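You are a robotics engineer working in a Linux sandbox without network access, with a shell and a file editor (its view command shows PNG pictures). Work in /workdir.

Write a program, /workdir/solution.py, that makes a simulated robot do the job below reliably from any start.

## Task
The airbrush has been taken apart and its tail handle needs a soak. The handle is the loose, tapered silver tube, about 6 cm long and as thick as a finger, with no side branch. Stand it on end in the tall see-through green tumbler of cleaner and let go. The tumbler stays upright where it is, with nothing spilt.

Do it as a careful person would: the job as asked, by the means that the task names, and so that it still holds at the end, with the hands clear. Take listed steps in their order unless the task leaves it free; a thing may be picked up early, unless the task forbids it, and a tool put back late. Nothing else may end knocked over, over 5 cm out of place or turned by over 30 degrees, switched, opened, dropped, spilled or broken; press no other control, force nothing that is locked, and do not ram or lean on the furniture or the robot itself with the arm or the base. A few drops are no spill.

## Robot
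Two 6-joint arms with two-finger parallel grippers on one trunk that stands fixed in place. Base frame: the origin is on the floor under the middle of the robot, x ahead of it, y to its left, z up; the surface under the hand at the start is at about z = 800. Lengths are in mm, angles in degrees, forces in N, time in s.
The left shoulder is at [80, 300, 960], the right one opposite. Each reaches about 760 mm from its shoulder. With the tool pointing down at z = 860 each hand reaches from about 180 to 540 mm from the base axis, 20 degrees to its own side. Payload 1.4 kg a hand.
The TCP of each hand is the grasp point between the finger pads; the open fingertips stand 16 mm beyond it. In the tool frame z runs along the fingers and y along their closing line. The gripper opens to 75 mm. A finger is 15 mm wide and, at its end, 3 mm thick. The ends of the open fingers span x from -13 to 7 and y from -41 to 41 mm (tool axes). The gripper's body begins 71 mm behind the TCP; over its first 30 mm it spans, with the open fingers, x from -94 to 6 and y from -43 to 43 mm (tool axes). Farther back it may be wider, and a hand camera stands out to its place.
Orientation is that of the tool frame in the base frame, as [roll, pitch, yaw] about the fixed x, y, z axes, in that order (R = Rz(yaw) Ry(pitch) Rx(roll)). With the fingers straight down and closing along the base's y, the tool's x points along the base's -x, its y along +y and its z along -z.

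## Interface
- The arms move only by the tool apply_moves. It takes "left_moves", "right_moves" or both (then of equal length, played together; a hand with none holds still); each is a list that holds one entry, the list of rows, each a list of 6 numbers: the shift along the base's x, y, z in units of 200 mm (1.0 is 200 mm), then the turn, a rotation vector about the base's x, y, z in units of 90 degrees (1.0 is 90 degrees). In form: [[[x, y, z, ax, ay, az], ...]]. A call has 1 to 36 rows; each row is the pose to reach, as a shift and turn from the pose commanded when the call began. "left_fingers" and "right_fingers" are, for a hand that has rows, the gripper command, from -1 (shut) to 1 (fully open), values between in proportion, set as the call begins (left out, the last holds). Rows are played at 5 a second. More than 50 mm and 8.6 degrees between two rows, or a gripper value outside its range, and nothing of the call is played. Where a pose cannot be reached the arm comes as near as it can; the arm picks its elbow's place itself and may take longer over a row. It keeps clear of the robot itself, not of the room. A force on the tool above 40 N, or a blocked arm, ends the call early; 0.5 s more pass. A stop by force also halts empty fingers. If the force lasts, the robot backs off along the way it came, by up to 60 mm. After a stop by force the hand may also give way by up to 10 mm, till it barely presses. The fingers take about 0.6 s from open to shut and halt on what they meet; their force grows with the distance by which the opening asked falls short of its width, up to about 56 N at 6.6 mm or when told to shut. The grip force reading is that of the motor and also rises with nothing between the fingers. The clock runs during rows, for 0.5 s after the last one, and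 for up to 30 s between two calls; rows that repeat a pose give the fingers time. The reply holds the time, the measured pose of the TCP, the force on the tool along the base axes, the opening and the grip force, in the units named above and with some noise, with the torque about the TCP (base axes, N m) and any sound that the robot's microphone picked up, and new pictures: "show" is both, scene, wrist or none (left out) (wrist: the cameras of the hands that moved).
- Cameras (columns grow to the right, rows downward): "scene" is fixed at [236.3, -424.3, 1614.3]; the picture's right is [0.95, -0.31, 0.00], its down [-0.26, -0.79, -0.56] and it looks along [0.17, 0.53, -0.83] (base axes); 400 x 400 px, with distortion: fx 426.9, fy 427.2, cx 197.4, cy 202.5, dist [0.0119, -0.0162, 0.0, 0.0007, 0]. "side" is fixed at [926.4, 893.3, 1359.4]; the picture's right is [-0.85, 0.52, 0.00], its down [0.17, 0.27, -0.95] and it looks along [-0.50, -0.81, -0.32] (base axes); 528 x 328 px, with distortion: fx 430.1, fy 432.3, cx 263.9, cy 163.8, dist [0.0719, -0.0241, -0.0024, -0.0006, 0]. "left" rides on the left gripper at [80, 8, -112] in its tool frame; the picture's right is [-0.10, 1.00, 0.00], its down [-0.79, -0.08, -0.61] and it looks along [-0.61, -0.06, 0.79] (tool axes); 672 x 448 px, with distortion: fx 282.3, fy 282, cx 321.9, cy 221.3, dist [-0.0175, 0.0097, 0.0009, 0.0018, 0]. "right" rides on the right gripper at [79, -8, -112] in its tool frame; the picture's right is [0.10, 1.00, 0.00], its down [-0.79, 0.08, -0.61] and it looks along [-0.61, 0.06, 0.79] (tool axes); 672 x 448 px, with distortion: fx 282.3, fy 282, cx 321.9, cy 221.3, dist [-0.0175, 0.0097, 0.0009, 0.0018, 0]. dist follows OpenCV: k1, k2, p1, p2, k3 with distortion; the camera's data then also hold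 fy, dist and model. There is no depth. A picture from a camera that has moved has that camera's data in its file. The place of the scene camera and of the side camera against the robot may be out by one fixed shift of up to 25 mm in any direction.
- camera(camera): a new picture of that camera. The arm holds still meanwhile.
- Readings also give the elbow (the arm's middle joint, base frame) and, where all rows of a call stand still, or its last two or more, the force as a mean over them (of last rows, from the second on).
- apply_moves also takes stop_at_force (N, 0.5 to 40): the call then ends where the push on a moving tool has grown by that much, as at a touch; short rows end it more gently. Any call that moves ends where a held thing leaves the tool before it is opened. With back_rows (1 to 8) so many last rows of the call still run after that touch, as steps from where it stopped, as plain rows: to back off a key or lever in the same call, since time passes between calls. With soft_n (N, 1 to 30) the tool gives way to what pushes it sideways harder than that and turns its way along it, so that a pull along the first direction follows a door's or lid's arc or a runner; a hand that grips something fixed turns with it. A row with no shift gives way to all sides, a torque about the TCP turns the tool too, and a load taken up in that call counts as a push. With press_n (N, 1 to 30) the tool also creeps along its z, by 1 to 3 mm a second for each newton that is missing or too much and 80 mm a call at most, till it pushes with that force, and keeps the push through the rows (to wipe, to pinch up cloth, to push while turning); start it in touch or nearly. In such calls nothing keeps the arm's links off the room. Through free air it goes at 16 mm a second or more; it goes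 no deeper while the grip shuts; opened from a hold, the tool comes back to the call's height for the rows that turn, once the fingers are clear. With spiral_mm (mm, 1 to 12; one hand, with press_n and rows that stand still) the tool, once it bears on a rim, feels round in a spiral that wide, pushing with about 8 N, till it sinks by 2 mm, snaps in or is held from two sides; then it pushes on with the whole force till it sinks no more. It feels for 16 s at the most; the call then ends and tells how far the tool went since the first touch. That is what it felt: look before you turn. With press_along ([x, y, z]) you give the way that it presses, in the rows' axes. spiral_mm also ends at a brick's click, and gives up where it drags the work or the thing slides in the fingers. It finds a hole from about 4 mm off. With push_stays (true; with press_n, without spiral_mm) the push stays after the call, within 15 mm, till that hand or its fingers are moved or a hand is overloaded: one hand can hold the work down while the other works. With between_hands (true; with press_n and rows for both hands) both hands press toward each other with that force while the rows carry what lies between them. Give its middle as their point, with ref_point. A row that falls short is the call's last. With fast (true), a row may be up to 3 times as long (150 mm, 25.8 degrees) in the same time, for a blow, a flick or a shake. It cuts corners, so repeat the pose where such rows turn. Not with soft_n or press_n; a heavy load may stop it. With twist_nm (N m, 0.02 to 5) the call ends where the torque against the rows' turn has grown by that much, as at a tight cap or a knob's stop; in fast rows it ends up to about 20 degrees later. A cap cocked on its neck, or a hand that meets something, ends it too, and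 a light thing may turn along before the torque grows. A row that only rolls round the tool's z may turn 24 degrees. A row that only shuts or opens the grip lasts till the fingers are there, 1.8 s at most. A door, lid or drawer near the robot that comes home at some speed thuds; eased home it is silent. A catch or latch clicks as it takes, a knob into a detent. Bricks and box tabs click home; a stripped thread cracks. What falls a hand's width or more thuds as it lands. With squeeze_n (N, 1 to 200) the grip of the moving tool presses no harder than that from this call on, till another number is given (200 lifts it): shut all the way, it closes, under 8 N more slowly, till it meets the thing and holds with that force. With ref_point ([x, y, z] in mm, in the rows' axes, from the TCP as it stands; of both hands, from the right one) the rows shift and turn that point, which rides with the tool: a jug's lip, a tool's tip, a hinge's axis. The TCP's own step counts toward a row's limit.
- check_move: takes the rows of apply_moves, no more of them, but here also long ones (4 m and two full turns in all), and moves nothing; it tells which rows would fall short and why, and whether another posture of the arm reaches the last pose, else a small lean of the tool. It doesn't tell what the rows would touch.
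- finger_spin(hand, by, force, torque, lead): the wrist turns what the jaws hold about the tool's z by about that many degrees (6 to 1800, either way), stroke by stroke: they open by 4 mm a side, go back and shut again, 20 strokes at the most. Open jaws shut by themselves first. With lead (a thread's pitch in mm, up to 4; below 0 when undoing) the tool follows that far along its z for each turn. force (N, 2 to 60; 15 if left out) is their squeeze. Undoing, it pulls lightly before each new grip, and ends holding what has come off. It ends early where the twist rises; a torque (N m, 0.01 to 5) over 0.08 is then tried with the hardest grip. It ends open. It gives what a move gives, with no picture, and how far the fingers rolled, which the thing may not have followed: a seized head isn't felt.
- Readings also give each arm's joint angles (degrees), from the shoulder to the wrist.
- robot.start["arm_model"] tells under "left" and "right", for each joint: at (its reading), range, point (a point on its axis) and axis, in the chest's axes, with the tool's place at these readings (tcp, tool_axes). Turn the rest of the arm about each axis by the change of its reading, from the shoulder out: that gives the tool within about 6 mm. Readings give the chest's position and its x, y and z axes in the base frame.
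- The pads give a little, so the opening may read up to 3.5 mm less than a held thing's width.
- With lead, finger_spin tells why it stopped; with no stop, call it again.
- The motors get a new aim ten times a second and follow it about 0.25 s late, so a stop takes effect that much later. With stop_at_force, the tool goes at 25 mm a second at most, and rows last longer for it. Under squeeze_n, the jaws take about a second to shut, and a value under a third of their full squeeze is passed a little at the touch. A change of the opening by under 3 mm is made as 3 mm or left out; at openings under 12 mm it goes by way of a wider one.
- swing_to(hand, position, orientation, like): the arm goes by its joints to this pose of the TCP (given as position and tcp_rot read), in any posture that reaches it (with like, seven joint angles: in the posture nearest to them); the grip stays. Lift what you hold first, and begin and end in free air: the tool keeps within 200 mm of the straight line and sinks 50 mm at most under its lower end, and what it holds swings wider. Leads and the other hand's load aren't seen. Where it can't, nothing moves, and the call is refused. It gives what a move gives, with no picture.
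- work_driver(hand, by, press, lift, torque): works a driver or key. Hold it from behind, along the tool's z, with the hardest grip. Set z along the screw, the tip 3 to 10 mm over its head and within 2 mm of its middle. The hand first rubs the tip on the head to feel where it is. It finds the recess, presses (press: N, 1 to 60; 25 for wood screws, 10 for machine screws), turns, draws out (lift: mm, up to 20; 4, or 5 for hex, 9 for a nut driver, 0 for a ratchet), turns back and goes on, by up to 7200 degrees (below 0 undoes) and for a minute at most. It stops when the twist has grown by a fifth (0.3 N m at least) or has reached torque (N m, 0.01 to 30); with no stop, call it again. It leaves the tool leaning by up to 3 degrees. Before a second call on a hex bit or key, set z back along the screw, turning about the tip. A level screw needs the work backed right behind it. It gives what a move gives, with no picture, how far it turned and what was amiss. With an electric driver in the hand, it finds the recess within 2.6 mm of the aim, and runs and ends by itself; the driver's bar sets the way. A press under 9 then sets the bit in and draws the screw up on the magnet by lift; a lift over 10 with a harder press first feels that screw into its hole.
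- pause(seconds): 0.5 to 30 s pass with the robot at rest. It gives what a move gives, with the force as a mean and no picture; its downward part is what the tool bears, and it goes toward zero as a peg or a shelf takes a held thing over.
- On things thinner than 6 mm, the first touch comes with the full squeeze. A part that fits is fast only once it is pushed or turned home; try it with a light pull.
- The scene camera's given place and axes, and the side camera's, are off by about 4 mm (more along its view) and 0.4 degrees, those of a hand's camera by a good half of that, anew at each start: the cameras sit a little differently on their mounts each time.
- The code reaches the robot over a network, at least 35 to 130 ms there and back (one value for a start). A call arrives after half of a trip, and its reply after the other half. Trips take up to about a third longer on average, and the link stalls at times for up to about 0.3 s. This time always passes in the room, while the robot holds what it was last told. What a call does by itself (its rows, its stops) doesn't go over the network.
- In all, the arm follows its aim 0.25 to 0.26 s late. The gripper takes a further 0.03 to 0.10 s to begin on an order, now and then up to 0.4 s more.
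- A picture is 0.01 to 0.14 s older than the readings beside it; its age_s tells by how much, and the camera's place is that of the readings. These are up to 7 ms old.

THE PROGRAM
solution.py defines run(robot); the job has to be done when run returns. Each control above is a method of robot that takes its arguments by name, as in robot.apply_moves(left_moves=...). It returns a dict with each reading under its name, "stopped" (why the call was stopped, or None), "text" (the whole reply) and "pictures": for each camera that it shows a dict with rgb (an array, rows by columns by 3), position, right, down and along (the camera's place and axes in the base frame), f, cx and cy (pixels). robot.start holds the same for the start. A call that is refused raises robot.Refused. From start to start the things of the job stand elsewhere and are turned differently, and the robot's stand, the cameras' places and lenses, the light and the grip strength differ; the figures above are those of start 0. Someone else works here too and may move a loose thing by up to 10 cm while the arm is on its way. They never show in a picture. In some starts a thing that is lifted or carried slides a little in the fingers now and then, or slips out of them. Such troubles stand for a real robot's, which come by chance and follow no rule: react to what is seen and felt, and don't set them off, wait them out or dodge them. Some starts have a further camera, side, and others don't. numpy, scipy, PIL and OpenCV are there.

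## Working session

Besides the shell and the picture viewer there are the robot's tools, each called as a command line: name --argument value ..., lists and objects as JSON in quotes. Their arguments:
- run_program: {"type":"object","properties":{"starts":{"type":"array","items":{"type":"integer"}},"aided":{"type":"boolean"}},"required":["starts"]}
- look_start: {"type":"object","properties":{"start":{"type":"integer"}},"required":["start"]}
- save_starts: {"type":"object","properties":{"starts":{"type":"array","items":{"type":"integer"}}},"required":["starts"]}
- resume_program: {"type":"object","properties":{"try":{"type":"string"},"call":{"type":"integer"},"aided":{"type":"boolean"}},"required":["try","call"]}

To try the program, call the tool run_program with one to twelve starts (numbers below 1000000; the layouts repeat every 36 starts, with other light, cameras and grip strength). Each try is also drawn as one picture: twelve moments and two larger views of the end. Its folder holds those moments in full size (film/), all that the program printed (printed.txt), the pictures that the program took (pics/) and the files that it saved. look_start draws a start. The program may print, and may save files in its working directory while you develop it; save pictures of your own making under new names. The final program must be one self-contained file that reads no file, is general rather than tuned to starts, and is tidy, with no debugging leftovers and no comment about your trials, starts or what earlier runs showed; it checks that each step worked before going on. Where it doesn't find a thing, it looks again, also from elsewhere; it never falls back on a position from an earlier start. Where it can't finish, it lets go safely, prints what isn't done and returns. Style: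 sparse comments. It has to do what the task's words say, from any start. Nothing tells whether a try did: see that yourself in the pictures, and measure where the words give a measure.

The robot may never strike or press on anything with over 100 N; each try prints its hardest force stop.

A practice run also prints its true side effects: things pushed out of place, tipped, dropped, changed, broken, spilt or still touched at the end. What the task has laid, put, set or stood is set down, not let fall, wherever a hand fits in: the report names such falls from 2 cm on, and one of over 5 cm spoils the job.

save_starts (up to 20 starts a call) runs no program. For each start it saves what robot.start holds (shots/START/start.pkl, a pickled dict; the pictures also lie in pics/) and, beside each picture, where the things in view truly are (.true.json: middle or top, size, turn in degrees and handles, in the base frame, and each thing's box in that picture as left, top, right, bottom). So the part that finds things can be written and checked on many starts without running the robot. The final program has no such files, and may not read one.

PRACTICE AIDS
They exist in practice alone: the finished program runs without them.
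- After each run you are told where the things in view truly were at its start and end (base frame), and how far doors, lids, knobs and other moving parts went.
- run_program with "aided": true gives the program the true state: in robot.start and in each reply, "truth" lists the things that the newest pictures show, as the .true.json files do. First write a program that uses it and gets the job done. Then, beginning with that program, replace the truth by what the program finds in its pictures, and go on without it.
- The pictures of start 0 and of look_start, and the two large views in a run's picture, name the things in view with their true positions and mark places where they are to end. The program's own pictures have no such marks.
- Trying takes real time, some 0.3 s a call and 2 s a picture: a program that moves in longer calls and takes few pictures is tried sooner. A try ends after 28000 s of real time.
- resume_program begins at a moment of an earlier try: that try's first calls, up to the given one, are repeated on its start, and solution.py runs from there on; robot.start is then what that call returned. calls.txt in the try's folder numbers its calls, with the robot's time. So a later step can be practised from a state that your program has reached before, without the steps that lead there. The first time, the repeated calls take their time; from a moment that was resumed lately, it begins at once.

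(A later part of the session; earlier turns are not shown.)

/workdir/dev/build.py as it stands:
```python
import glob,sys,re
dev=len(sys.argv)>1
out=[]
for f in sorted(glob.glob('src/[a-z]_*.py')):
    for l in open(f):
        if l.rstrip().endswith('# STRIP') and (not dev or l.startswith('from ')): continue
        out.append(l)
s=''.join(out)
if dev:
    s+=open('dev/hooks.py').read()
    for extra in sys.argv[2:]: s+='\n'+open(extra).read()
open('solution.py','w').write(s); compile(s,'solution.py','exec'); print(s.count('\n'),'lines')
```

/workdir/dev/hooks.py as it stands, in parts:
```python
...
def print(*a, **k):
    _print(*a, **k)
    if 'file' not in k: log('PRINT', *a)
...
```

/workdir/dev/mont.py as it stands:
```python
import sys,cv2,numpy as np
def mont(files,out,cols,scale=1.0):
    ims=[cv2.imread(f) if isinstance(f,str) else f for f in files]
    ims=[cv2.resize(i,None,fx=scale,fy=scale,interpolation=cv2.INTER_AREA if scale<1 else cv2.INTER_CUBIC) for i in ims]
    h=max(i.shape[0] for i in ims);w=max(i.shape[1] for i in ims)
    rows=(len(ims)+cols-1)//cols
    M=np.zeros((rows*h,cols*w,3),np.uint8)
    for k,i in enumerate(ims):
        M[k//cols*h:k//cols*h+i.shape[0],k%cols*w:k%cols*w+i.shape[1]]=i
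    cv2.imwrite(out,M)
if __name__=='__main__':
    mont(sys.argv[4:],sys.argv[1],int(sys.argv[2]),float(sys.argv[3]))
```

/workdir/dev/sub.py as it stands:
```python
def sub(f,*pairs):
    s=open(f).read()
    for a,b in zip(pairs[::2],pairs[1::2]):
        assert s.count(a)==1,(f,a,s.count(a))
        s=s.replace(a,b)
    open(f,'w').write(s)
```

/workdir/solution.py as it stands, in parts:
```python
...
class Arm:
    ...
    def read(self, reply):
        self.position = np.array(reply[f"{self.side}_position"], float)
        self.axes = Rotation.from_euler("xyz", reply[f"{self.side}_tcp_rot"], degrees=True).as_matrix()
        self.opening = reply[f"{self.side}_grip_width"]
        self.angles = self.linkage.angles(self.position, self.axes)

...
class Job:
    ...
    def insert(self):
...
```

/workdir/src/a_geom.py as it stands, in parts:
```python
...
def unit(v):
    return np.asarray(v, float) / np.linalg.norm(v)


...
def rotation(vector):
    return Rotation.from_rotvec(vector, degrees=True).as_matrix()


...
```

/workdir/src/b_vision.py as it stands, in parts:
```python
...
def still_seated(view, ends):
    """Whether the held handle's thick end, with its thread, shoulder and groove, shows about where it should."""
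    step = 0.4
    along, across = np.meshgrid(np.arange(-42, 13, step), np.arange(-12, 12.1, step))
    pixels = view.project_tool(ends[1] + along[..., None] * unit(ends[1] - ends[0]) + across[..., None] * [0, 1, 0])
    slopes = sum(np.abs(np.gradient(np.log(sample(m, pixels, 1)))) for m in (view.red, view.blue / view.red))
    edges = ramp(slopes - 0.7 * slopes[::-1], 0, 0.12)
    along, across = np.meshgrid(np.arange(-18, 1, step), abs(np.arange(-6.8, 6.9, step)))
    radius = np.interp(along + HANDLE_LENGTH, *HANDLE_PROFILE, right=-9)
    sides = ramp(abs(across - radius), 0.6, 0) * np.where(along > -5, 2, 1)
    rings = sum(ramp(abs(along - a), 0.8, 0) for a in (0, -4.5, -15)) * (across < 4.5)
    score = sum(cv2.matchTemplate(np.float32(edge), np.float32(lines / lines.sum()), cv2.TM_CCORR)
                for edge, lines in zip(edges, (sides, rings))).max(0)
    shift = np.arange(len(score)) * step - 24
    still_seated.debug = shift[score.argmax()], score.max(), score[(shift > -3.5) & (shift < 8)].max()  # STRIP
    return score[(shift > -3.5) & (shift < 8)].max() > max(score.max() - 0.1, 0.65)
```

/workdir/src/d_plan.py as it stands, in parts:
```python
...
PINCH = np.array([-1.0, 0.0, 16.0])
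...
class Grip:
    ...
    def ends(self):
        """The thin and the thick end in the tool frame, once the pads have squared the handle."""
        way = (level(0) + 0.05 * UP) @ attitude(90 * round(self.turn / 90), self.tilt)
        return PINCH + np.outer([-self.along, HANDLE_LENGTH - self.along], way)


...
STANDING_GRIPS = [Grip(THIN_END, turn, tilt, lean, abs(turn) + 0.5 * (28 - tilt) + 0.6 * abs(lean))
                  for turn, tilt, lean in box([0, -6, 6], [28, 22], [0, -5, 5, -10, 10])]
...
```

View /workdir/view/a.png

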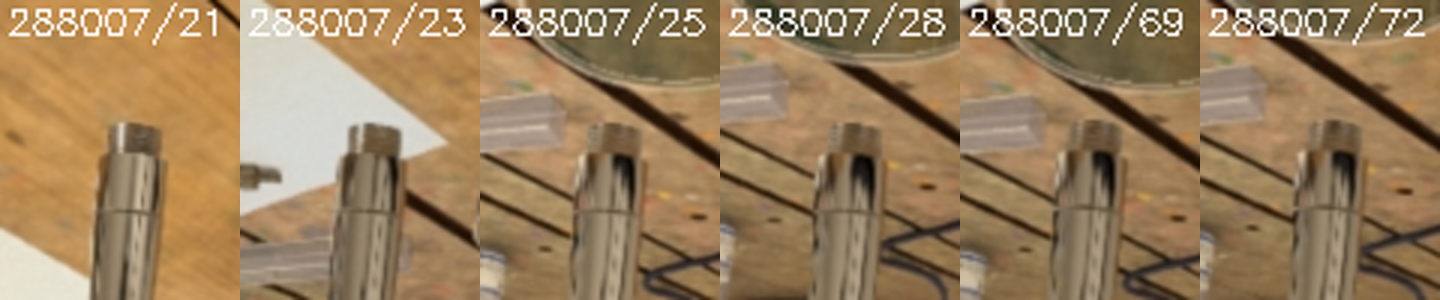

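```bash
cd /workdir && cat > dev/t11.py <<'EOF'
from ev import *
from d_plan import *
g=STANDING_GRIPS[0]; ends=g.ends(); eye=np.array([80,0,-112.]); d=unit(ends[1]-ends[0])
for a in (-30,-20,-10,0,10,15,20,25,30,45,60):
    e=PINCH+rotation([0,-a,0])@(ends[1]-PINCH)
    t=np.linalg.lstsq(np.column_stack([d,eye-e])[[0,2]],(eye-ends[1])[[0,2]],rcond=None)[0]
    print('pivot',a,'apparent shift %.1f'%t[0],'foot off centre at hang 19/11: %.0f %.0f'%tuple(12-49*math.sin(math.radians(h-a)) for h in (19,11)))
EOF
python3 dev/t11.py
```

```text
pivot -30 apparent shift -2.0 foot off centre at hang 19/11: -25 -20
pivot -20 apparent shift 0.5 foot off centre at hang 19/11: -19 -13
pivot -10 apparent shift 1.0 foot off centre at hang 19/11: -12 -6
pivot 0 apparent shift -0.0 foot off centre at hang 19/11: -4 3
pivot 10 apparent shift -2.3 foot off centre at hang 19/11: 4 11
pivot 15 apparent shift -3.9 foot off centre at hang 19/11: 9 15
pivot 20 apparent shift -5.7 foot off centre at hang 19/11: 13 20
pivot 25 apparent shift -7.7 foot off centre at hang 19/11: 17 24
pivot 30 apparent shift -9.9 foot off centre at hang 19/11: 21 28
pivot 45 apparent shift -17.3 foot off centre at hang 19/11: 33 39
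pivot 60 apparent shift -25.8 foot off centre at hang 19/11: 44 49
```

```bash
cd /workdir && python3 - <<'EOF'
import sys; sys.path.insert(0,'dev')
from sub import sub
sub('src/b_vision.py', "score.max(), score[(shift > -3.5) & (shift < 8)].max()  # STRIP", "score.max(), score[(shift > -5) & (shift < 8)].max()  # STRIP",
 "return score[(shift > -3.5) & (shift < 8)]", "return score[(shift > -5) & (shift < 8)]")
EOF
python3 dev/build.py && python3 - <<'EOF'
import ast,re,collections
s=open('solution.py').read(); t=ast.parse(s)
words=collections.Counter(re.findall(r'[A-Za-z_]\w*',s))
defs=[n.name for n in ast.walk(t) if isinstance(n,(ast.FunctionDef,ast.ClassDef))]+[x.id for n in t.body if isinstance(n,ast.Assign) for x in n.targets]
print('unused',[d for d in defs if words[d]<2])
attrs={n.attr for n in ast.walk(t) if isinstance(n,ast.Attribute) and isinstance(n.ctx,ast.Store)}
loads={n.attr for n in ast.walk(t) if isinstance(n,ast.Attribute) and isinstance(n.ctx,ast.Load)}
print('unread attrs',attrs-loads)
for f in ast.walk(t):
    if isinstance(f,ast.FunctionDef):
        st={n.id for n in ast.walk(f) if isinstance(n,ast.Name) and isinstance(n.ctx,ast.Store)}|{a.arg for a in f.args.args}
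        ld={n.id for n in ast.walk(f) if isinstance(n,ast.Name) and isinstance(n.ctx,ast.Load)}
        if st-ld-{'_','self'}: print(f.name,st-ld-{'_','self'})
print('triple blanks',[s[:m.start()].count('\n') for m in re.finditer(r'\n\n\n\n',s)])
EOF
grep -n "#" solution.py; sed -n 110,122p solution.py; grep -n "near\b" solution.py
```

```text
1072 lines
unused ['run']
unread attrs set()
triple blanks []
83:        self.low[2] = 16  # a straighter arm moves jerkily and misjudges force
262:    lean: np.ndarray  # the turn from the hand's read attitude to its true one
333:        # Against white paper the pale rim is an edge rather than a line.
394:    heading: float  # from the thin end to the thick one
397:    taper: float = 1.0  # how much worse the shape fits the other way round
532:EMPTY = 3.0  # fingers that shut this far hold nothing
625:            # The joints stick and slip, so a descent first stops a little high.
724:# The more the hand tilts at the bench, the steeper and deeper its fingers enter the tumbler.
727:# These only serve to lay the handle where a standing grip can take it.
794:        self.arm = self.arms["left"]  # the one at work; it is parked before the other takes over
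797:        self.source = None  # where the held handle was taken from
799:        self.empty_tumbler = None  # a viewpoint, and what showed inside the tumbler from there
    def margin(self, position, axes):
        angles = self.angles(position, axes)
        return np.minimum(angles - self.low, self.high - angles).min()

    def reaches(self, position, axes, margin=3.0):
        return self.margin(position, axes) >= margin


RIM_INSET = 0.4
FINGERTIP = np.array([7.0, 0.0, 16.0])


def finger_edges(opening, z):
50:def near(pose, other, distance, angle):
203:    inner, near, far, outer = (sample(image, pixels + d * normals) for d in (-3, -1, 1, 3))
204:    return (far - near) / (0.25 + 0.5 * np.maximum(inner, outer))
890:                if not grip or not near(grip.pose(handle), (position, axes), 35, 22):
902:            if not near((position + 12 * UP, axes), (arm.position, arm.axes), 18, 10):
```

```bash
cd /workdir && python3 - <<'EOF'
import sys; sys.path.insert(0,'dev')
from sub import sub
sub('src/b_vision.py', "inner, near, far, outer = (", "inner, before, after, outer = (", "return (far - near) /", "return (after - before) /")
EOF
python3 dev/build.py && md5sum solution.py && grep -c "open(" solution.py
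```

```text
1072 lines
14faa05ef3b28113b017613dae14525e  solution.py
0
```

run_program --starts '[18,19,20,21,22,23,24,25]'

```text
start 18: the program ran to its end; ended at 102 s after 45 calls; force stops 0; side effects: none; picture: runs/024_start18/film.png
truly, at the start (base frame, mm): airbrush handle middle [480.0, -106.0, 805.0], turned 0.0 degrees; rinse tumbler middle [562.0, 2.0, 846.0], turned -99.0 degrees; air valve middle [686.0, 169.0, 806.0], turned 51.0 degrees; needle case middle [734.0, 245.0, 808.0], turned 69.0 degrees; spring guide middle [706.0, 153.0, 805.0], turned 9.0 degrees; needle guide middle [729.0, 161.0, 803.0], turned -174.0 degrees; airbrush body middle [706.0, 103.0, 808.0], turned 101.0 degrees; needle spring middle [742.0, 153.0, 803.0], turned 8.0 degrees; top drawer middle [468.0, -450.0, 537.0], slid to 0.0 (shut 0.0, open 315.0); airbrush trigger middle [758.0, 182.0, 807.0], turned -90.0 degrees; sculpting spatula middle [739.0, -127.0, 802.0], turned -84.0 degrees; wooden clay tool middle [724.0, -99.0, 805.0], turned -94.0 degrees; nozzle head middle [753.0, 153.0, 804.0], turned -169.0 degrees; steel pick middle [731.0, -117.0, 803.0], turned -85.0 degrees; pliers handle middle [754.0, -148.0, 806.0], turned to -0.0 degrees (shut 0.0, open 28.0); pliers middle [747.0, -163.0, 805.0], turned -73.0 degrees
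truly, at the end (base frame, mm): airbrush handle middle [566.0, 5.0, 835.0], turned 121.0 degrees; rinse tumbler middle [562.0, 2.0, 846.0], turned -99.0 degrees; blank toy head middle [680.0, -585.0, 914.0], turned -90.0 degrees; blank vinyl toy middle [680.0, -585.0, 855.0], turned -90.0 degrees; turntable plate middle [680.0, -585.0, 819.0], turned to 0.0 degrees (shut 0.0, open 360.0); painting turntable middle [680.0, -585.0, 807.0], turned -90.0 degrees; air valve middle [686.0, 169.0, 806.0], turned 51.0 degrees
truly, parts that move: top drawer slides from 0 (shut) to 315 (open) mm: 0 at the start, 0 to 0 on the way, 0 at the end; pliers handle turns from 0 (shut) to 28 (open) degrees: -0 at the start, -0 to -0 on the way, -0 at the end; turntable plate turns from 0 (shut) to 360 (open) degrees: 0 at the start, 0 to 0 on the way, 0 at the end
The handle stands in the tumbler.

start 19: the program ran to its end; ended at 87 s after 37 calls; force stops 0; side effects: none; picture: runs/024_start19/film.png
truly, at the start (base frame, mm): airbrush handle middle [530.0, -56.0, 805.0], turned 0.0 degrees; rinse tumbler middle [601.0, 49.0, 846.0], turned -148.0 degrees; air valve middle [736.0, 219.0, 806.0], turned 51.0 degrees; top drawer middle [518.0, -400.0, 537.0], slid to 0.0 (shut 0.0, open 315.0); spring guide middle [756.0, 203.0, 805.0], turned 9.0 degrees; chuck nut middle [764.0, 225.0, 804.0], turned 179.0 degrees; needle case middle [784.0, 295.0, 808.0], turned 69.0 degrees; airbrush body middle [756.0, 153.0, 808.0], turned 101.0 degrees; needle guide middle [779.0, 211.0, 803.0], turned -174.0 degrees; blank toy head middle [730.0, -535.0, 914.0], turned -90.0 degrees; blank vinyl toy middle [730.0, -535.0, 855.0], turned -90.0 degrees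; turntable plate middle [730.0, -535.0, 819.0], turned to 0.0 degrees (shut 0.0, open 360.0); needle spring middle [792.0, 203.0, 803.0], turned 8.0 degrees; needle cap middle [804.0, 218.0, 803.0], turned -90.0 degrees; airbrush trigger middle [808.0, 232.0, 807.0], turned -90.0 degrees; nozzle head middle [803.0, 203.0, 804.0], turned -169.0 degrees
truly, at the end (base frame, mm): airbrush handle middle [603.0, 55.0, 835.0], turned 125.0 degrees; rinse tumbler middle [601.0, 49.0, 846.0], turned -148.0 degrees
truly, parts that move: top drawer slides from 0 (shut) to 315 (open) mm: 0 at the start, 0 to 0 on the way, 0 at the end; turntable plate turns from 0 (shut) to 360 (open) degrees: 0 at the start, 0 to 0 on the way, 0 at the end; pliers handle turns from 0 (shut) to 28 (open) degrees: -0 at the start, -0 to -0 on the way, -0 at the end
The handle stands in the tumbler.

start 20: the program ran to its end; ended at 98 s after 41 calls; force stops 0; side effects: none; picture: runs/024_start20/film.png
truly, at the start (base frame, mm): airbrush handle middle [480.0, -56.0, 805.0], turned 0.0 degrees; rinse tumbler middle [548.0, 63.0, 846.0], turned -79.0 degrees; air valve middle [686.0, 219.0, 806.0], turned 51.0 degrees; spring guide middle [706.0, 203.0, 805.0], turned 9.0 degrees; chuck nut middle [714.0, 225.0, 804.0], turned 179.0 degrees; needle case middle [734.0, 295.0, 808.0], turned 69.0 degrees; airbrush body middle [706.0, 153.0, 808.0], turned 101.0 degrees; needle guide middle [729.0, 211.0, 803.0], turned -174.0 degrees; needle spring middle [742.0, 203.0, 803.0], turned 8.0 degrees; blank toy head middle [680.0, -535.0, 914.0], turned -90.0 degrees; blank vinyl toy middle [680.0, -535.0, 855.0], turned -90.0 degrees; airbrush trigger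 middle [758.0, 232.0, 807.0], turned -90.0 degrees; turntable plate middle [680.0, -535.0, 819.0], turned to 0.0 degrees (shut 0.0, open 360.0); nozzle head middle [753.0, 203.0, 804.0], turned -169.0 degrees; painting turntable middle [680.0, -535.0, 807.0], turned -90.0 degrees; small plastic cup middle [717.0, 98.0, 816.0], turned -90.0 degrees
truly, at the end (base frame, mm): airbrush handle middle [554.0, 69.0, 835.0], turned 129.0 degrees; rinse tumbler middle [548.0, 63.0, 846.0], turned -80.0 degrees; blank vinyl toy middle [680.0, -535.0, 855.0], turned -90.0 degrees; turntable plate middle [680.0, -535.0, 819.0], turned to 0.0 degrees (shut 0.0, open 360.0); painting turntable middle [680.0, -535.0, 807.0], turned -90.0 degrees; air valve middle [686.0, 219.0, 806.0], turned 51.0 degrees; chuck nut middle [714.0, 225.0, 804.0], turned 179.0 degrees; spring guide middle [706.0, 203.0, 805.0], turned 9.0 degrees
truly, parts that move: turntable plate turns from 0 (shut) to 360 (open) degrees: 0 at the start, 0 to 0 on the way, 0 at the end; pliers handle turns from 0 (shut) to 28 (open) degrees: -0 at the start, -0 to -0 on the way, -0 at the end
The handle stands in the tumbler.

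start 21: the program ran to its end; ended at 100 s after 42 calls; force stops 0; side effects: none; picture: runs/024_start21/film.png
truly, at the start (base frame, mm): airbrush handle middle [480.0, -56.0, 805.0], turned 0.0 degrees; rinse tumbler middle [528.0, 72.0, 846.0], turned 96.0 degrees; air valve middle [686.0, 219.0, 806.0], turned 51.0 degrees; spring guide middle [706.0, 203.0, 805.0], turned 9.0 degrees; chuck nut middle [714.0, 225.0, 804.0], turned 179.0 degrees; needle case middle [734.0, 295.0, 808.0], turned 69.0 degrees; airbrush body middle [706.0, 153.0, 808.0], turned 101.0 degrees; needle guide middle [729.0, 211.0, 803.0], turned -174.0 degrees; needle spring middle [742.0, 203.0, 803.0], turned 8.0 degrees; blank toy head middle [680.0, -535.0, 914.0], turned -90.0 degrees; top drawer middle [468.0, -400.0, 537.0], slid to 0.0 (shut 0.0, open 315.0); blank vinyl toy middle [680.0, -535.0, 855.0], turned -90.0 degrees; turntable plate middle [680.0, -535.0, 819.0], turned to 0.0 degrees (shut 0.0, open 360.0); needle cap middle [754.0, 218.0, 803.0], turned -90.0 degrees; airbrush trigger middle [758.0, 232.0, 807.0], turned -90.0 degrees; painting turntable middle [680.0, -535.0, 807.0], turned -90.0 degrees
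truly, at the end (base frame, mm): airbrush handle middle [535.0, 77.0, 835.0], turned 142.0 degrees; rinse tumbler middle [528.0, 72.0, 846.0], turned 96.0 degrees; blank toy head middle [680.0, -535.0, 914.0], turned -90.0 degrees; blank vinyl toy middle [680.0, -535.0, 855.0], turned -90.0 degrees; turntable plate middle [680.0, -535.0, 819.0], turned to 0.0 degrees (shut 0.0, open 360.0); painting turntable middle [680.0, -535.0, 807.0], turned -90.0 degrees; air valve middle [686.0, 219.0, 806.0], turned 51.0 degrees; needle case middle [734.0, 295.0, 808.0], turned 69.0 degrees; chuck nut middle [714.0, 225.0, 804.0], turned 179.0 degrees
truly, parts that move: top drawer slides from 0 (shut) to 315 (open) mm: 0 at the start, 0 to 0 on the way, 0 at the end; turntable plate turns from 0 (shut) to 360 (open) degrees: 0 at the start, 0 to 0 on the way, 0 at the end; pliers handle turns from 0 (shut) to 28 (open) degrees: -0 at the start, -0 to -0 on the way, -0 at the end
The handle stands in the tumbler.

start 22: the program ran to its end; ended at 100 s after 43 calls; force stops 0; side effects: none; picture: runs/024_start22/film.png
truly, at the start (base frame, mm): airbrush handle middle [480.0, -56.0, 805.0], turned 0.0 degrees; rinse tumbler middle [471.0, 160.0, 846.0], turned 150.0 degrees; air valve middle [686.0, 219.0, 806.0], turned 51.0 degrees; spring guide middle [706.0, 203.0, 805.0], turned 9.0 degrees; needle case middle [734.0, 295.0, 808.0], turned 69.0 degrees; airbrush body middle [706.0, 153.0, 808.0], turned 101.0 degrees; needle guide middle [729.0, 211.0, 803.0], turned -174.0 degrees; blank toy head middle [680.0, -535.0, 914.0], turned -90.0 degrees; blank vinyl toy middle [680.0, -535.0, 855.0], turned -90.0 degrees; needle spring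 middle [742.0, 203.0, 803.0], turned 8.0 degrees; turntable plate middle [680.0, -535.0, 819.0], turned to 0.0 degrees (shut 0.0, open 360.0); painting turntable middle [680.0, -535.0, 807.0], turned -90.0 degrees; airbrush trigger middle [758.0, 232.0, 807.0], turned -90.0 degrees; nozzle head middle [753.0, 203.0, 804.0], turned -169.0 degrees; small plastic cup middle [717.0, 98.0, 816.0], turned -90.0 degrees; paper towel middle [725.0, 119.0, 803.0], its own corners [[600.0, 256.0, 800.0], [597.0, 2.0, 800.0], [849.0, -27.0, 800.0], [844.0, 240.0, 833.0]], 100% lying open
truly, at the end (base frame, mm): airbrush handle middle [477.0, 163.0, 835.0], turned 134.0 degrees; rinse tumbler middle [471.0, 160.0, 846.0], turned 150.0 degrees; turntable plate middle [680.0, -535.0, 819.0], turned to 0.0 degrees (shut 0.0, open 360.0); painting turntable middle [680.0, -535.0, 807.0], turned -90.0 degrees; air valve middle [686.0, 219.0, 806.0], turned 51.0 degrees; needle case middle [734.0, 295.0, 808.0], turned 69.0 degrees; spring guide middle [706.0, 203.0, 805.0], turned 9.0 degrees
truly, parts that move: turntable plate turns from 0 (shut) to 360 (open) degrees: 0 at the start, 0 to 0 on the way, 0 at the end; pliers handle turns from 0 (shut) to 28 (open) degrees: -0 at the start, -0 to -0 on the way, -0 at the end
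The handle stands in the tumbler.

start 23: the program ran to its end; ended at 98 s after 42 calls; force stops 0; side effects: none; picture: runs/024_start23/film.png
truly, at the start (base frame, mm): airbrush handle middle [530.0, -106.0, 805.0], turned 0.0 degrees; rinse tumbler middle [483.0, 152.0, 846.0], turned -155.0 degrees; air valve middle [736.0, 169.0, 806.0], turned 51.0 degrees; top drawer middle [518.0, -450.0, 537.0], slid to 0.0 (shut 0.0, open 315.0); needle case middle [784.0, 245.0, 808.0], turned 69.0 degrees; chuck nut middle [764.0, 175.0, 804.0], turned 179.0 degrees; needle guide middle [779.0, 161.0, 803.0], turned -174.0 degrees; airbrush body middle [756.0, 103.0, 808.0], turned 101.0 degrees; needle spring middle [792.0, 153.0, 803.0], turned 8.0 degrees; sculpting spatula middle [789.0, -127.0, 802.0], turned -84.0 degrees; wooden clay tool middle [774.0, -99.0, 805.0], turned -94.0 degrees; airbrush trigger middle [808.0, 182.0, 807.0], turned -90.0 degrees; blank toy head middle [730.0, -585.0, 914.0], turned -90.0 degrees; blank vinyl toy middle [730.0, -585.0, 855.0], turned -90.0 degrees; steel pick middle [781.0, -117.0, 803.0], turned -85.0 degrees; nozzle head middle [803.0, 153.0, 804.0], turned -169.0 degrees
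truly, at the end (base frame, mm): airbrush handle middle [487.0, 158.0, 835.0], turned 141.0 degrees; rinse tumbler middle [483.0, 152.0, 846.0], turned -155.0 degrees; blank toy head middle [730.0, -585.0, 914.0], turned -90.0 degrees
truly, parts that move: top drawer slides from 0 (shut) to 315 (open) mm: 0 at the start, 0 to 0 on the way, 0 at the end; turntable plate turns from 0 (shut) to 360 (open) degrees: 0 at the start, 0 to 0 on the way, 0 at the end; pliers handle turns from 0 (shut) to 28 (open) degrees: -0 at the start, -0 to -0 on the way, -0 at the end
The handle stands in the tumbler.

start 24: the program ran to its end; ended at 98 s after 40 calls; force stops 0; side effects: none; picture: runs/024_start24/film.png
truly, at the start (base frame, mm): airbrush handle middle [480.0, -106.0, 805.0], turned 0.0 degrees; rinse tumbler middle [438.0, 67.0, 846.0], turned 151.0 degrees; air valve middle [686.0, 169.0, 806.0], turned 51.0 degrees; needle case middle [734.0, 245.0, 808.0], turned 69.0 degrees; spring guide middle [706.0, 153.0, 805.0], turned 9.0 degrees; needle guide middle [729.0, 161.0, 803.0], turned -174.0 degrees; airbrush body middle [706.0, 103.0, 808.0], turned 101.0 degrees; needle spring middle [742.0, 153.0, 803.0], turned 8.0 degrees; sculpting spatula middle [739.0, -127.0, 802.0], turned -84.0 degrees; airbrush trigger middle [758.0, 182.0, 807.0], turned -90.0 degrees; wooden clay tool middle [724.0, -99.0, 805.0], turned -94.0 degrees; needle cap middle [754.0, 168.0, 803.0], turned -90.0 degrees; steel pick middle [731.0, -117.0, 803.0], turned -85.0 degrees; nozzle head middle [753.0, 153.0, 804.0], turned -169.0 degrees; pliers handle middle [754.0, -148.0, 806.0], turned to -0.0 degrees (shut 0.0, open 28.0); pliers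 middle [747.0, -163.0, 805.0], turned -73.0 degrees
truly, at the end (base frame, mm): airbrush handle middle [440.0, 70.0, 834.0], turned 132.0 degrees; rinse tumbler middle [438.0, 67.0, 846.0], turned 151.0 degrees; blank toy head middle [680.0, -585.0, 914.0], turned -90.0 degrees; blank vinyl toy middle [680.0, -585.0, 855.0], turned -90.0 degrees; turntable plate middle [680.0, -585.0, 819.0], turned to 0.0 degrees (shut 0.0, open 360.0); painting turntable middle [680.0, -585.0, 807.0], turned -90.0 degrees; air valve middle [686.0, 169.0, 806.0], turned 51.0 degrees
truly, parts that move: pliers handle turns from 0 (shut) to 28 (open) degrees: -0 at the start, -0 to -0 on the way, -0 at the end; turntable plate turns from 0 (shut) to 360 (open) degrees: 0 at the start, 0 to 0 on the way, 0 at the end
The handle stands in the tumbler.

start 25: the program ran to its end; ended at 97 s after 38 calls; force stops 0; side effects: none; picture: runs/024_start25/film.png
truly, at the start (base frame, mm): airbrush handle middle [480.0, -106.0, 805.0], turned 0.0 degrees; rinse tumbler middle [385.0, 116.0, 846.0], turned 160.0 degrees; air valve middle [686.0, 169.0, 806.0], turned 51.0 degrees; needle case middle [734.0, 245.0, 808.0], turned 69.0 degrees; needle guide middle [729.0, 161.0, 803.0], turned -174.0 degrees; airbrush body middle [706.0, 103.0, 808.0], turned 101.0 degrees; needle spring middle [742.0, 153.0, 803.0], turned 8.0 degrees; sculpting spatula middle [739.0, -127.0, 802.0], turned -84.0 degrees; airbrush trigger middle [758.0, 182.0, 807.0], turned -90.0 degrees; needle cap middle [754.0, 168.0, 803.0], turned -90.0 degrees; wooden clay tool middle [724.0, -99.0, 805.0], turned -94.0 degrees; steel pick middle [731.0, -117.0, 803.0],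 turned -85.0 degrees; nozzle head middle [753.0, 153.0, 804.0], turned -169.0 degrees; pliers handle middle [754.0, -148.0, 806.0], turned to -0.0 degrees (shut 0.0, open 28.0); pliers middle [747.0, -163.0, 805.0], turned -73.0 degrees; blank toy head middle [680.0, -585.0, 914.0], turned -90.0 degrees
truly, at the end (base frame, mm): airbrush handle middle [388.0, 120.0, 834.0], turned 142.0 degrees; rinse tumbler middle [385.0, 116.0, 846.0], turned 160.0 degrees; turntable plate middle [680.0, -585.0, 819.0], turned to 0.0 degrees (shut 0.0, open 360.0); painting turntable middle [680.0, -585.0, 807.0], turned -90.0 degrees; air valve middle [686.0, 169.0, 806.0], turned 51.0 degrees
truly, parts that move: pliers handle turns from 0 (shut) to 28 (open) degrees: -0 at the start, -0 to -0 on the way, -0 at the end; turntable plate turns from 0 (shut) to 360 (open) degrees: 0 at the start, 0 to 0 on the way, 0 at the end
The handle stands in the tumbler.
```

run_program --starts '[26,27,28,29,30,31,32,33,34,35]'

```text
start 26: the program ran to its end; ended at 102 s after 43 calls; force stops 0; side effects: none; picture: runs/025_start26/film.png
truly, at the start (base frame, mm): airbrush handle middle [530.0, -56.0, 805.0], turned 0.0 degrees; rinse tumbler middle [442.0, 24.0, 846.0], turned 88.0 degrees; air valve middle [736.0, 219.0, 806.0], turned 51.0 degrees; top drawer middle [518.0, -400.0, 537.0], slid to 0.0 (shut 0.0, open 315.0); spring guide middle [756.0, 203.0, 805.0], turned 9.0 degrees; airbrush body middle [756.0, 153.0, 808.0], turned 101.0 degrees; needle case middle [784.0, 295.0, 808.0], turned 69.0 degrees; needle guide middle [779.0, 211.0, 803.0], turned -174.0 degrees; blank toy head middle [730.0, -535.0, 914.0], turned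 -90.0 degrees; blank vinyl toy middle [730.0, -535.0, 855.0], turned -90.0 degrees; turntable plate middle [730.0, -535.0, 819.0], turned to 0.0 degrees (shut 0.0, open 360.0); painting turntable middle [730.0, -535.0, 807.0], turned -90.0 degrees; needle spring middle [792.0, 203.0, 803.0], turned 8.0 degrees; airbrush trigger middle [808.0, 232.0, 807.0], turned -90.0 degrees; nozzle head middle [803.0, 203.0, 804.0], turned -169.0 degrees; small plastic cup middle [767.0, 98.0, 816.0], turned -90.0 degrees
truly, at the end (base frame, mm): airbrush handle middle [447.0, 26.0, 834.0], turned 136.0 degrees; rinse tumbler middle [442.0, 24.0, 846.0], turned 88.0 degrees; blank toy head middle [730.0, -535.0, 914.0], turned -90.0 degrees; blank vinyl toy middle [730.0, -535.0, 855.0], turned -90.0 degrees
truly, parts that move: top drawer slides from 0 (shut) to 315 (open) mm: 0 at the start, 0 to 0 on the way, 0 at the end; turntable plate turns from 0 (shut) to 360 (open) degrees: 0 at the start, 0 to 0 on the way, 0 at the end; pliers handle turns from 0 (shut) to 28 (open) degrees: -0 at the start, -0 to -0 on the way, -0 at the end
The handle stands in the tumbler.

start 27: the program ran to its end; ended at 98 s after 40 calls; force stops 0; side effects: none; picture: runs/025_start27/film.png
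truly, at the start (base frame, mm): airbrush handle middle [530.0, -56.0, 805.0], turned 0.0 degrees; rinse tumbler middle [564.0, 46.0, 846.0], turned 111.0 degrees; air valve middle [736.0, 219.0, 806.0], turned 51.0 degrees; needle case middle [784.0, 295.0, 808.0], turned 69.0 degrees; airbrush body middle [756.0, 153.0, 808.0], turned 101.0 degrees; needle guide middle [779.0, 211.0, 803.0], turned -174.0 degrees; blank vinyl toy middle [730.0, -535.0, 855.0], turned -90.0 degrees; turntable plate middle [730.0, -535.0, 819.0], turned to 0.0 degrees (shut 0.0, open 360.0); needle spring middle [792.0, 203.0, 803.0], turned 8.0 degrees; painting turntable middle [730.0, -535.0, 807.0], turned -90.0 degrees; airbrush trigger middle [808.0, 232.0, 807.0], turned -90.0 degrees; nozzle head middle [803.0, 203.0, 804.0], turned -169.0 degrees; small plastic cup middle [767.0, 98.0, 816.0], turned -90.0 degrees; paper towel middle [775.0, 119.0, 803.0], its own corners [[650.0, 256.0, 800.0], [647.0, 2.0, 800.0], [899.0, -27.0, 800.0], [894.0, 240.0, 833.0]], 100% lying open; big cleaning brush middle [739.0, 20.0, 804.0], turned -4.0 degrees; small cleaning brush middle [724.0, 33.0, 803.0], turned -51.0 degrees
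truly, at the end (base frame, mm): airbrush handle middle [569.0, 50.0, 835.0], turned 130.0 degrees; rinse tumbler middle [564.0, 46.0, 846.0], turned 111.0 degrees
truly, parts that move: turntable plate turns from 0 (shut) to 360 (open) degrees: 0 at the start, 0 to 0 on the way, 0 at the end; pliers handle turns from 0 (shut) to 28 (open) degrees: -0 at the start, -0 to -0 on the way, -0 at the end
The handle stands in the tumbler.

start 28: the program ran to its end; ended at 91 s after 39 calls; force stops 0; side effects: none; picture: runs/025_start28/film.png
truly, at the start (base frame, mm): airbrush handle middle [530.0, -56.0, 805.0], turned 0.0 degrees; rinse tumbler middle [523.0, 28.0, 846.0], turned -146.0 degrees; air valve middle [736.0, 219.0, 806.0], turned 51.0 degrees; top drawer middle [518.0, -400.0, 537.0], slid to 0.0 (shut 0.0, open 315.0); airbrush body middle [756.0, 153.0, 808.0], turned 101.0 degrees; needle case middle [784.0, 295.0, 808.0], turned 69.0 degrees; needle guide middle [779.0, 211.0, 803.0], turned -174.0 degrees; blank toy head middle [730.0, -535.0, 914.0], turned -90.0 degrees; blank vinyl toy middle [730.0, -535.0, 855.0], turned -90.0 degrees; turntable plate middle [730.0, -535.0, 819.0], turned to 0.0 degrees (shut 0.0, open 360.0); needle spring middle [792.0, 203.0, 803.0], turned 8.0 degrees; airbrush trigger middle [808.0, 232.0, 807.0], turned -90.0 degrees; nozzle head middle [803.0, 203.0, 804.0], turned -169.0 degrees; small plastic cup middle [767.0, 98.0, 816.0], turned -90.0 degrees; paper towel middle [775.0, 119.0, 803.0], its own corners [[650.0, 256.0, 800.0], [647.0, 2.0, 800.0], [899.0, -27.0, 800.0], [894.0, 240.0, 833.0]], 100% lying open; big cleaning brush middle [739.0, 20.0, 804.0], turned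 -4.0 degrees
truly, at the end (base frame, mm): airbrush handle middle [529.0, 31.0, 835.0], turned 137.0 degrees; rinse tumbler middle [523.0, 28.0, 846.0], turned -146.0 degrees
truly, parts that move: top drawer slides from 0 (shut) to 315 (open) mm: 0 at the start, 0 to 0 on the way, 0 at the end; turntable plate turns from 0 (shut) to 360 (open) degrees: 0 at the start, 0 to 0 on the way, 0 at the end; pliers handle turns from 0 (shut) to 28 (open) degrees: -0 at the start, -0 to -0 on the way, -0 at the end
The handle stands in the tumbler.

start 29: the program ran to its end; ended at 102 s after 44 calls; force stops 0; side effects: none; picture: runs/025_start29/film.png
truly, at the start (base frame, mm): airbrush handle middle [530.0, -56.0, 805.0], turned 0.0 degrees; rinse tumbler middle [568.0, 34.0, 846.0], turned -55.0 degrees; air valve middle [736.0, 219.0, 806.0], turned 51.0 degrees; top drawer middle [518.0, -400.0, 537.0], slid to 0.0 (shut 0.0, open 315.0); spring guide middle [756.0, 203.0, 805.0], turned 9.0 degrees; needle case middle [784.0, 295.0, 808.0], turned 69.0 degrees; airbrush body middle [756.0, 153.0, 808.0], turned 101.0 degrees; needle guide middle [779.0, 211.0, 803.0], turned -174.0 degrees; blank toy head middle [730.0, -535.0, 914.0], turned -90.0 degrees; blank vinyl toy middle [730.0, -535.0, 855.0], turned -90.0 degrees; turntable plate middle [730.0, -535.0, 819.0], turned to 0.0 degrees (shut 0.0, open 360.0); painting turntable middle [730.0, -535.0, 807.0], turned -90.0 degrees; needle spring middle [792.0, 203.0, 803.0], turned 8.0 degrees; airbrush trigger middle [808.0, 232.0, 807.0], turned -90.0 degrees; nozzle head middle [803.0, 203.0, 804.0], turned -169.0 degrees; small plastic cup middle [767.0, 98.0, 816.0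], turned -90.0 degrees
truly, at the end (base frame, mm): airbrush handle middle [574.0, 34.0, 835.0], turned 132.0 degrees; rinse tumbler middle [568.0, 34.0, 846.0], turned -55.0 degrees; blank toy head middle [730.0, -535.0, 914.0], turned -90.0 degrees; blank vinyl toy middle [730.0, -535.0, 855.0], turned -90.0 degrees
truly, parts that move: top drawer slides from 0 (shut) to 315 (open) mm: 0 at the start, 0 to 0 on the way, 0 at the end; turntable plate turns from 0 (shut) to 360 (open) degrees: 0 at the start, 0 to 0 on the way, 0 at the end; pliers handle turns from 0 (shut) to 28 (open) degrees: -0 at the start, -0 to -0 on the way, -0 at the end
The handle stands in the tumbler.

start 30: the program ran to its end; ended at 126 s after 53 calls; force stops 0; side effects: none; picture: runs/025_start30/film.png
truly, at the start (base frame, mm): airbrush handle middle [530.0, -6.0, 805.0], turned 0.0 degrees; rinse tumbler middle [439.0, 248.0, 846.0], turned 53.0 degrees; top drawer middle [518.0, -350.0, 537.0], slid to 0.0 (shut 0.0, open 315.0); blank toy head middle [730.0, -485.0, 914.0], turned -90.0 degrees; blank vinyl toy middle [730.0, -485.0, 855.0], turned -90.0 degrees; turntable plate middle [730.0, -485.0, 819.0], turned to 0.0 degrees (shut 0.0, open 360.0); air valve middle [736.0, 269.0, 806.0], turned 51.0 degrees
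truly, at the end (base frame, mm): airbrush handle middle [444.0, 255.0, 835.0], turned 152.0 degrees; rinse tumbler middle [439.0, 248.0, 846.0], turned 53.0 degrees; blank vinyl toy middle [730.0, -485.0, 855.0], turned -90.0 degrees; turntable plate middle [730.0, -485.0, 819.0], turned to 0.0 degrees (shut 0.0, open 360.0); painting turntable middle [730.0, -485.0, 807.0], turned -90.0 degrees
truly, parts that move: top drawer slides from 0 (shut) to 315 (open) mm: 0 at the start, 0 to 0 on the way, 0 at the end; turntable plate turns from 0 (shut) to 360 (open) degrees: 0 at the start, 0 to 0 on the way, 0 at the end; pliers handle turns from 0 (shut) to 28 (open) degrees: -0 at the start, -0 to -0 on the way, -0 at the end
The handle stands in the tumbler.

start 31: the program ran to its end; ended at 108 s after 46 calls; force stops 0; side effects: none; picture: runs/025_start31/film.png
truly, at the start (base frame, mm): airbrush handle middle [480.0, -56.0, 805.0], turned 0.0 degrees; rinse tumbler middle [366.0, 133.0, 846.0], turned 138.0 degrees; air valve middle [686.0, 219.0, 806.0], turned 51.0 degrees; spring guide middle [706.0, 203.0, 805.0], turned 9.0 degrees; chuck nut middle [714.0, 225.0, 804.0], turned 179.0 degrees; needle case middle [734.0, 295.0, 808.0], turned 69.0 degrees; airbrush body middle [706.0, 153.0, 808.0], turned 101.0 degrees; needle guide middle [729.0, 211.0, 803.0], turned -174.0 degrees; blank toy head middle [680.0, -535.0, 914.0], turned -90.0 degrees; blank vinyl toy middle [680.0, -535.0, 855.0], turned -90.0 degrees; needle spring middle [742.0, 203.0, 803.0], turned 8.0 degrees; turntable plate middle [680.0, -535.0, 819.0], turned to 0.0 degrees (shut 0.0, open 360.0); painting turntable middle [680.0, -535.0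, 807.0], turned -90.0 degrees; airbrush trigger middle [758.0, 232.0, 807.0], turned -90.0 degrees; nozzle head middle [753.0, 203.0, 804.0], turned -169.0 degrees; small plastic cup middle [717.0, 98.0, 816.0], turned -90.0 degrees
truly, at the end (base frame, mm): airbrush handle middle [371.0, 139.0, 835.0], turned 156.0 degrees; rinse tumbler middle [366.0, 133.0, 846.0], turned 138.0 degrees; blank toy head middle [680.0, -535.0, 914.0], turned -90.0 degrees; blank vinyl toy middle [680.0, -535.0, 855.0], turned -90.0 degrees; turntable plate middle [680.0, -535.0, 819.0], turned to 0.0 degrees (shut 0.0, open 360.0); painting turntable middle [680.0, -535.0, 807.0], turned -90.0 degrees; air valve middle [686.0, 219.0, 806.0], turned 51.0 degrees; chuck nut middle [714.0, 225.0, 804.0], turned 179.0 degrees; spring guide middle [706.0, 203.0, 805.0], turned 9.0 degrees
truly, parts that move: turntable plate turns from 0 (shut) to 360 (open) degrees: 0 at the start, 0 to 0 on the way, 0 at the end; pliers handle turns from 0 (shut) to 28 (open) degrees: -0 at the start, -0 to -0 on the way, -0 at the end
The handle stands in the tumbler.

start 32: the program ran to its end; ended at 98 s after 42 calls; force stops 0; side effects: none; picture: runs/025_start32/film.png
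truly, at the start (base frame, mm): airbrush handle middle [530.0, -56.0, 805.0], turned 0.0 degrees; rinse tumbler middle [542.0, 110.0, 846.0], turned -57.0 degrees; air valve middle [736.0, 219.0, 806.0], turned 51.0 degrees; top drawer middle [518.0, -400.0, 537.0], slid to 0.0 (shut 0.0, open 315.0); needle case middle [784.0, 295.0, 808.0], turned 69.0 degrees; airbrush body middle [756.0, 153.0, 808.0], turned 101.0 degrees; needle guide middle [779.0, 211.0, 803.0], turned -174.0 degrees; blank toy head middle [730.0, -535.0, 914.0], turned -90.0 degrees; blank vinyl toy middle [730.0, -535.0, 855.0], turned -90.0 degrees; turntable plate middle [730.0, -535.0, 819.0], turned to 0.0 degrees (shut 0.0, open 360.0); painting turntable middle [730.0, -535.0, 807.0], turned -90.0 degrees; needle spring middle [792.0, 203.0, 803.0], turned 8.0 degrees; airbrush trigger middle [808.0, 232.0, 807.0], turned -90.0 degrees; nozzle head middle [803.0, 203.0, 804.0], turned -169.0 degrees; small plastic cup middle [767.0, 98.0, 816.0], turned -90.0 degrees; paper towel middle [775.0, 119.0, 803.0], its own corners [[650.0, 256.0, 800.0], [647.0, 2.0, 800.0], [899.0, -27.0, 800.0], [894.0, 240.0, 833.0]], 100% lying open
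truly, at the end (base frame, mm): airbrush handle middle [547.0, 114.0, 835.0], turned 130.0 degrees; rinse tumbler middle [542.0, 110.0, 846.0], turned -57.0 degrees; blank toy head middle [730.0, -535.0, 914.0], turned -90.0 degrees; blank vinyl toy middle [730.0, -535.0, 855.0], turned -90.0 degrees
truly, parts that move: top drawer slides from 0 (shut) to 315 (open) mm: 0 at the start, 0 to 0 on the way, 0 at the end; turntable plate turns from 0 (shut) to 360 (open) degrees: 0 at the start, 0 to 0 on the way, 0 at the end; pliers handle turns from 0 (shut) to 28 (open) degrees: -0 at the start, -0 to -0 on the way, -0 at the end
The handle stands in the tumbler.

start 33: the program ran to its end; ended at 104 s after 46 calls; force stops 0; side effects: none; picture: runs/025_start33/film.png
truly, at the start (base frame, mm): airbrush handle middle [530.0, -56.0, 805.0], turned 0.0 degrees; rinse tumbler middle [455.0, 127.0, 846.0], turned 168.0 degrees; air valve middle [736.0, 219.0, 806.0], turned 51.0 degrees; top drawer middle [518.0, -400.0, 537.0], slid to 0.0 (shut 0.0, open 315.0); spring guide middle [756.0, 203.0, 805.0], turned 9.0 degrees; needle case middle [784.0, 295.0, 808.0], turned 69.0 degrees; airbrush body middle [756.0, 153.0, 808.0], turned 101.0 degrees; needle guide middle [779.0, 211.0, 803.0], turned -174.0 degrees; blank toy head middle [730.0, -535.0, 914.0], turned -90.0 degrees; blank vinyl toy middle [730.0, -535.0, 855.0], turned -90.0 degrees; turntable plate middle [730.0, -535.0, 819.0], turned to 0.0 degrees (shut 0.0, open 360.0); painting turntable middle [730.0, -535.0, 807.0], turned -90.0 degrees; needle spring middle [792.0, 203.0, 803.0], turned 8.0 degrees; airbrush trigger middle [808.0, 232.0, 807.0], turned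 -90.0 degrees; nozzle head middle [803.0, 203.0, 804.0], turned -169.0 degrees; small plastic cup middle [767.0, 98.0, 816.0], turned -90.0 degrees
truly, at the end (base frame, mm): airbrush handle middle [462.0, 129.0, 835.0], turned 143.0 degrees; rinse tumbler middle [455.0, 127.0, 846.0], turned 168.0 degrees
truly, parts that move: top drawer slides from 0 (shut) to 315 (open) mm: 0 at the start, 0 to 0 on the way, 0 at the end; turntable plate turns from 0 (shut) to 360 (open) degrees: 0 at the start, 0 to 0 on the way, 0 at the end; pliers handle turns from 0 (shut) to 28 (open) degrees: -0 at the start, -0 to -0 on the way, -0 at the end
The handle stands in the tumbler.

start 34: the program ran to its end; ended at 104 s after 44 calls; force stops 0; side effects: none; picture: runs/025_start34/film.png
truly, at the start (base frame, mm): airbrush handle middle [530.0, -56.0, 805.0], turned 0.0 degrees; rinse tumbler middle [568.0, 144.0, 846.0], turned -152.0 degrees; air valve middle [736.0, 219.0, 806.0], turned 51.0 degrees; top drawer middle [518.0, -400.0, 537.0], slid to 0.0 (shut 0.0, open 315.0); spring guide middle [756.0, 203.0, 805.0], turned 9.0 degrees; needle case middle [784.0, 295.0, 808.0], turned 69.0 degrees; airbrush body middle [756.0, 153.0, 808.0], turned 101.0 degrees; needle guide middle [779.0, 211.0, 803.0], turned -174.0 degrees; blank toy head middle [730.0, -535.0, 914.0], turned -90.0 degrees; blank vinyl toy middle [730.0, -535.0, 855.0], turned -90.0 degrees; turntable plate middle [730.0, -535.0, 819.0], turned to 0.0 degrees (shut 0.0, open 360.0); painting turntable middle [730.0, -535.0, 807.0], turned -90.0 degrees; needle spring middle [792.0, 203.0, 803.0], turned 8.0 degrees; airbrush trigger middle [808.0, 232.0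, 807.0], turned -90.0 degrees; nozzle head middle [803.0, 203.0, 804.0], turned -169.0 degrees; small plastic cup middle [767.0, 98.0, 816.0], turned -90.0 degrees
truly, at the end (base frame, mm): airbrush handle middle [573.0, 147.0, 835.0], turned 130.0 degrees; rinse tumbler middle [568.0, 144.0, 846.0], turned -153.0 degrees; blank toy head middle [730.0, -535.0, 914.0], turned -90.0 degrees; blank vinyl toy middle [730.0, -535.0, 855.0], turned -90.0 degrees
truly, parts that move: top drawer slides from 0 (shut) to 315 (open) mm: 0 at the start, 0 to 0 on the way, 0 at the end; turntable plate turns from 0 (shut) to 360 (open) degrees: 0 at the start, 0 to 0 on the way, 0 at the end; pliers handle turns from 0 (shut) to 28 (open) degrees: -0 at the start, -0 to -0 on the way, -0 at the end
The handle stands in the tumbler.

start 35: the program ran to its end; ended at 102 s after 44 calls; force stops 0; side effects: none; picture: runs/025_start35/film.png
truly, at the start (base frame, mm): airbrush handle middle [530.0, -56.0, 805.0], turned 0.0 degrees; rinse tumbler middle [505.0, 156.0, 846.0], turned -95.0 degrees; air valve middle [736.0, 219.0, 806.0], turned 51.0 degrees; spring guide middle [756.0, 203.0, 805.0], turned 9.0 degrees; chuck nut middle [764.0, 225.0, 804.0], turned 179.0 degrees; needle case middle [784.0, 295.0, 808.0], turned 69.0 degrees; airbrush body middle [756.0, 153.0, 808.0], turned 101.0 degrees; needle guide middle [779.0, 211.0, 803.0], turned -174.0 degrees; blank toy head middle [730.0, -535.0, 914.0], turned -90.0 degrees; blank vinyl toy middle [730.0, -535.0, 855.0], turned -90.0 degrees; turntable plate middle [730.0, -535.0, 819.0], turned to 0.0 degrees (shut 0.0, open 360.0); needle spring middle [792.0, 203.0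, 803.0], turned 8.0 degrees; painting turntable middle [730.0, -535.0, 807.0], turned -90.0 degrees; airbrush trigger middle [808.0, 232.0, 807.0], turned -90.0 degrees; nozzle head middle [803.0, 203.0, 804.0], turned -169.0 degrees; small plastic cup middle [767.0, 98.0, 816.0], turned -90.0 degrees
truly, at the end (base frame, mm): airbrush handle middle [507.0, 161.0, 834.0], turned 148.0 degrees; rinse tumbler middle [505.0, 156.0, 846.0], turned -95.0 degrees
truly, parts that move: turntable plate turns from 0 (shut) to 360 (open) degrees: 0 at the start, 0 to 0 on the way, 0 at the end; pliers handle turns from 0 (shut) to 28 (open) degrees: -0 at the start, -0 to -0 on the way, -0 at the end
The handle stands in the tumbler.
```

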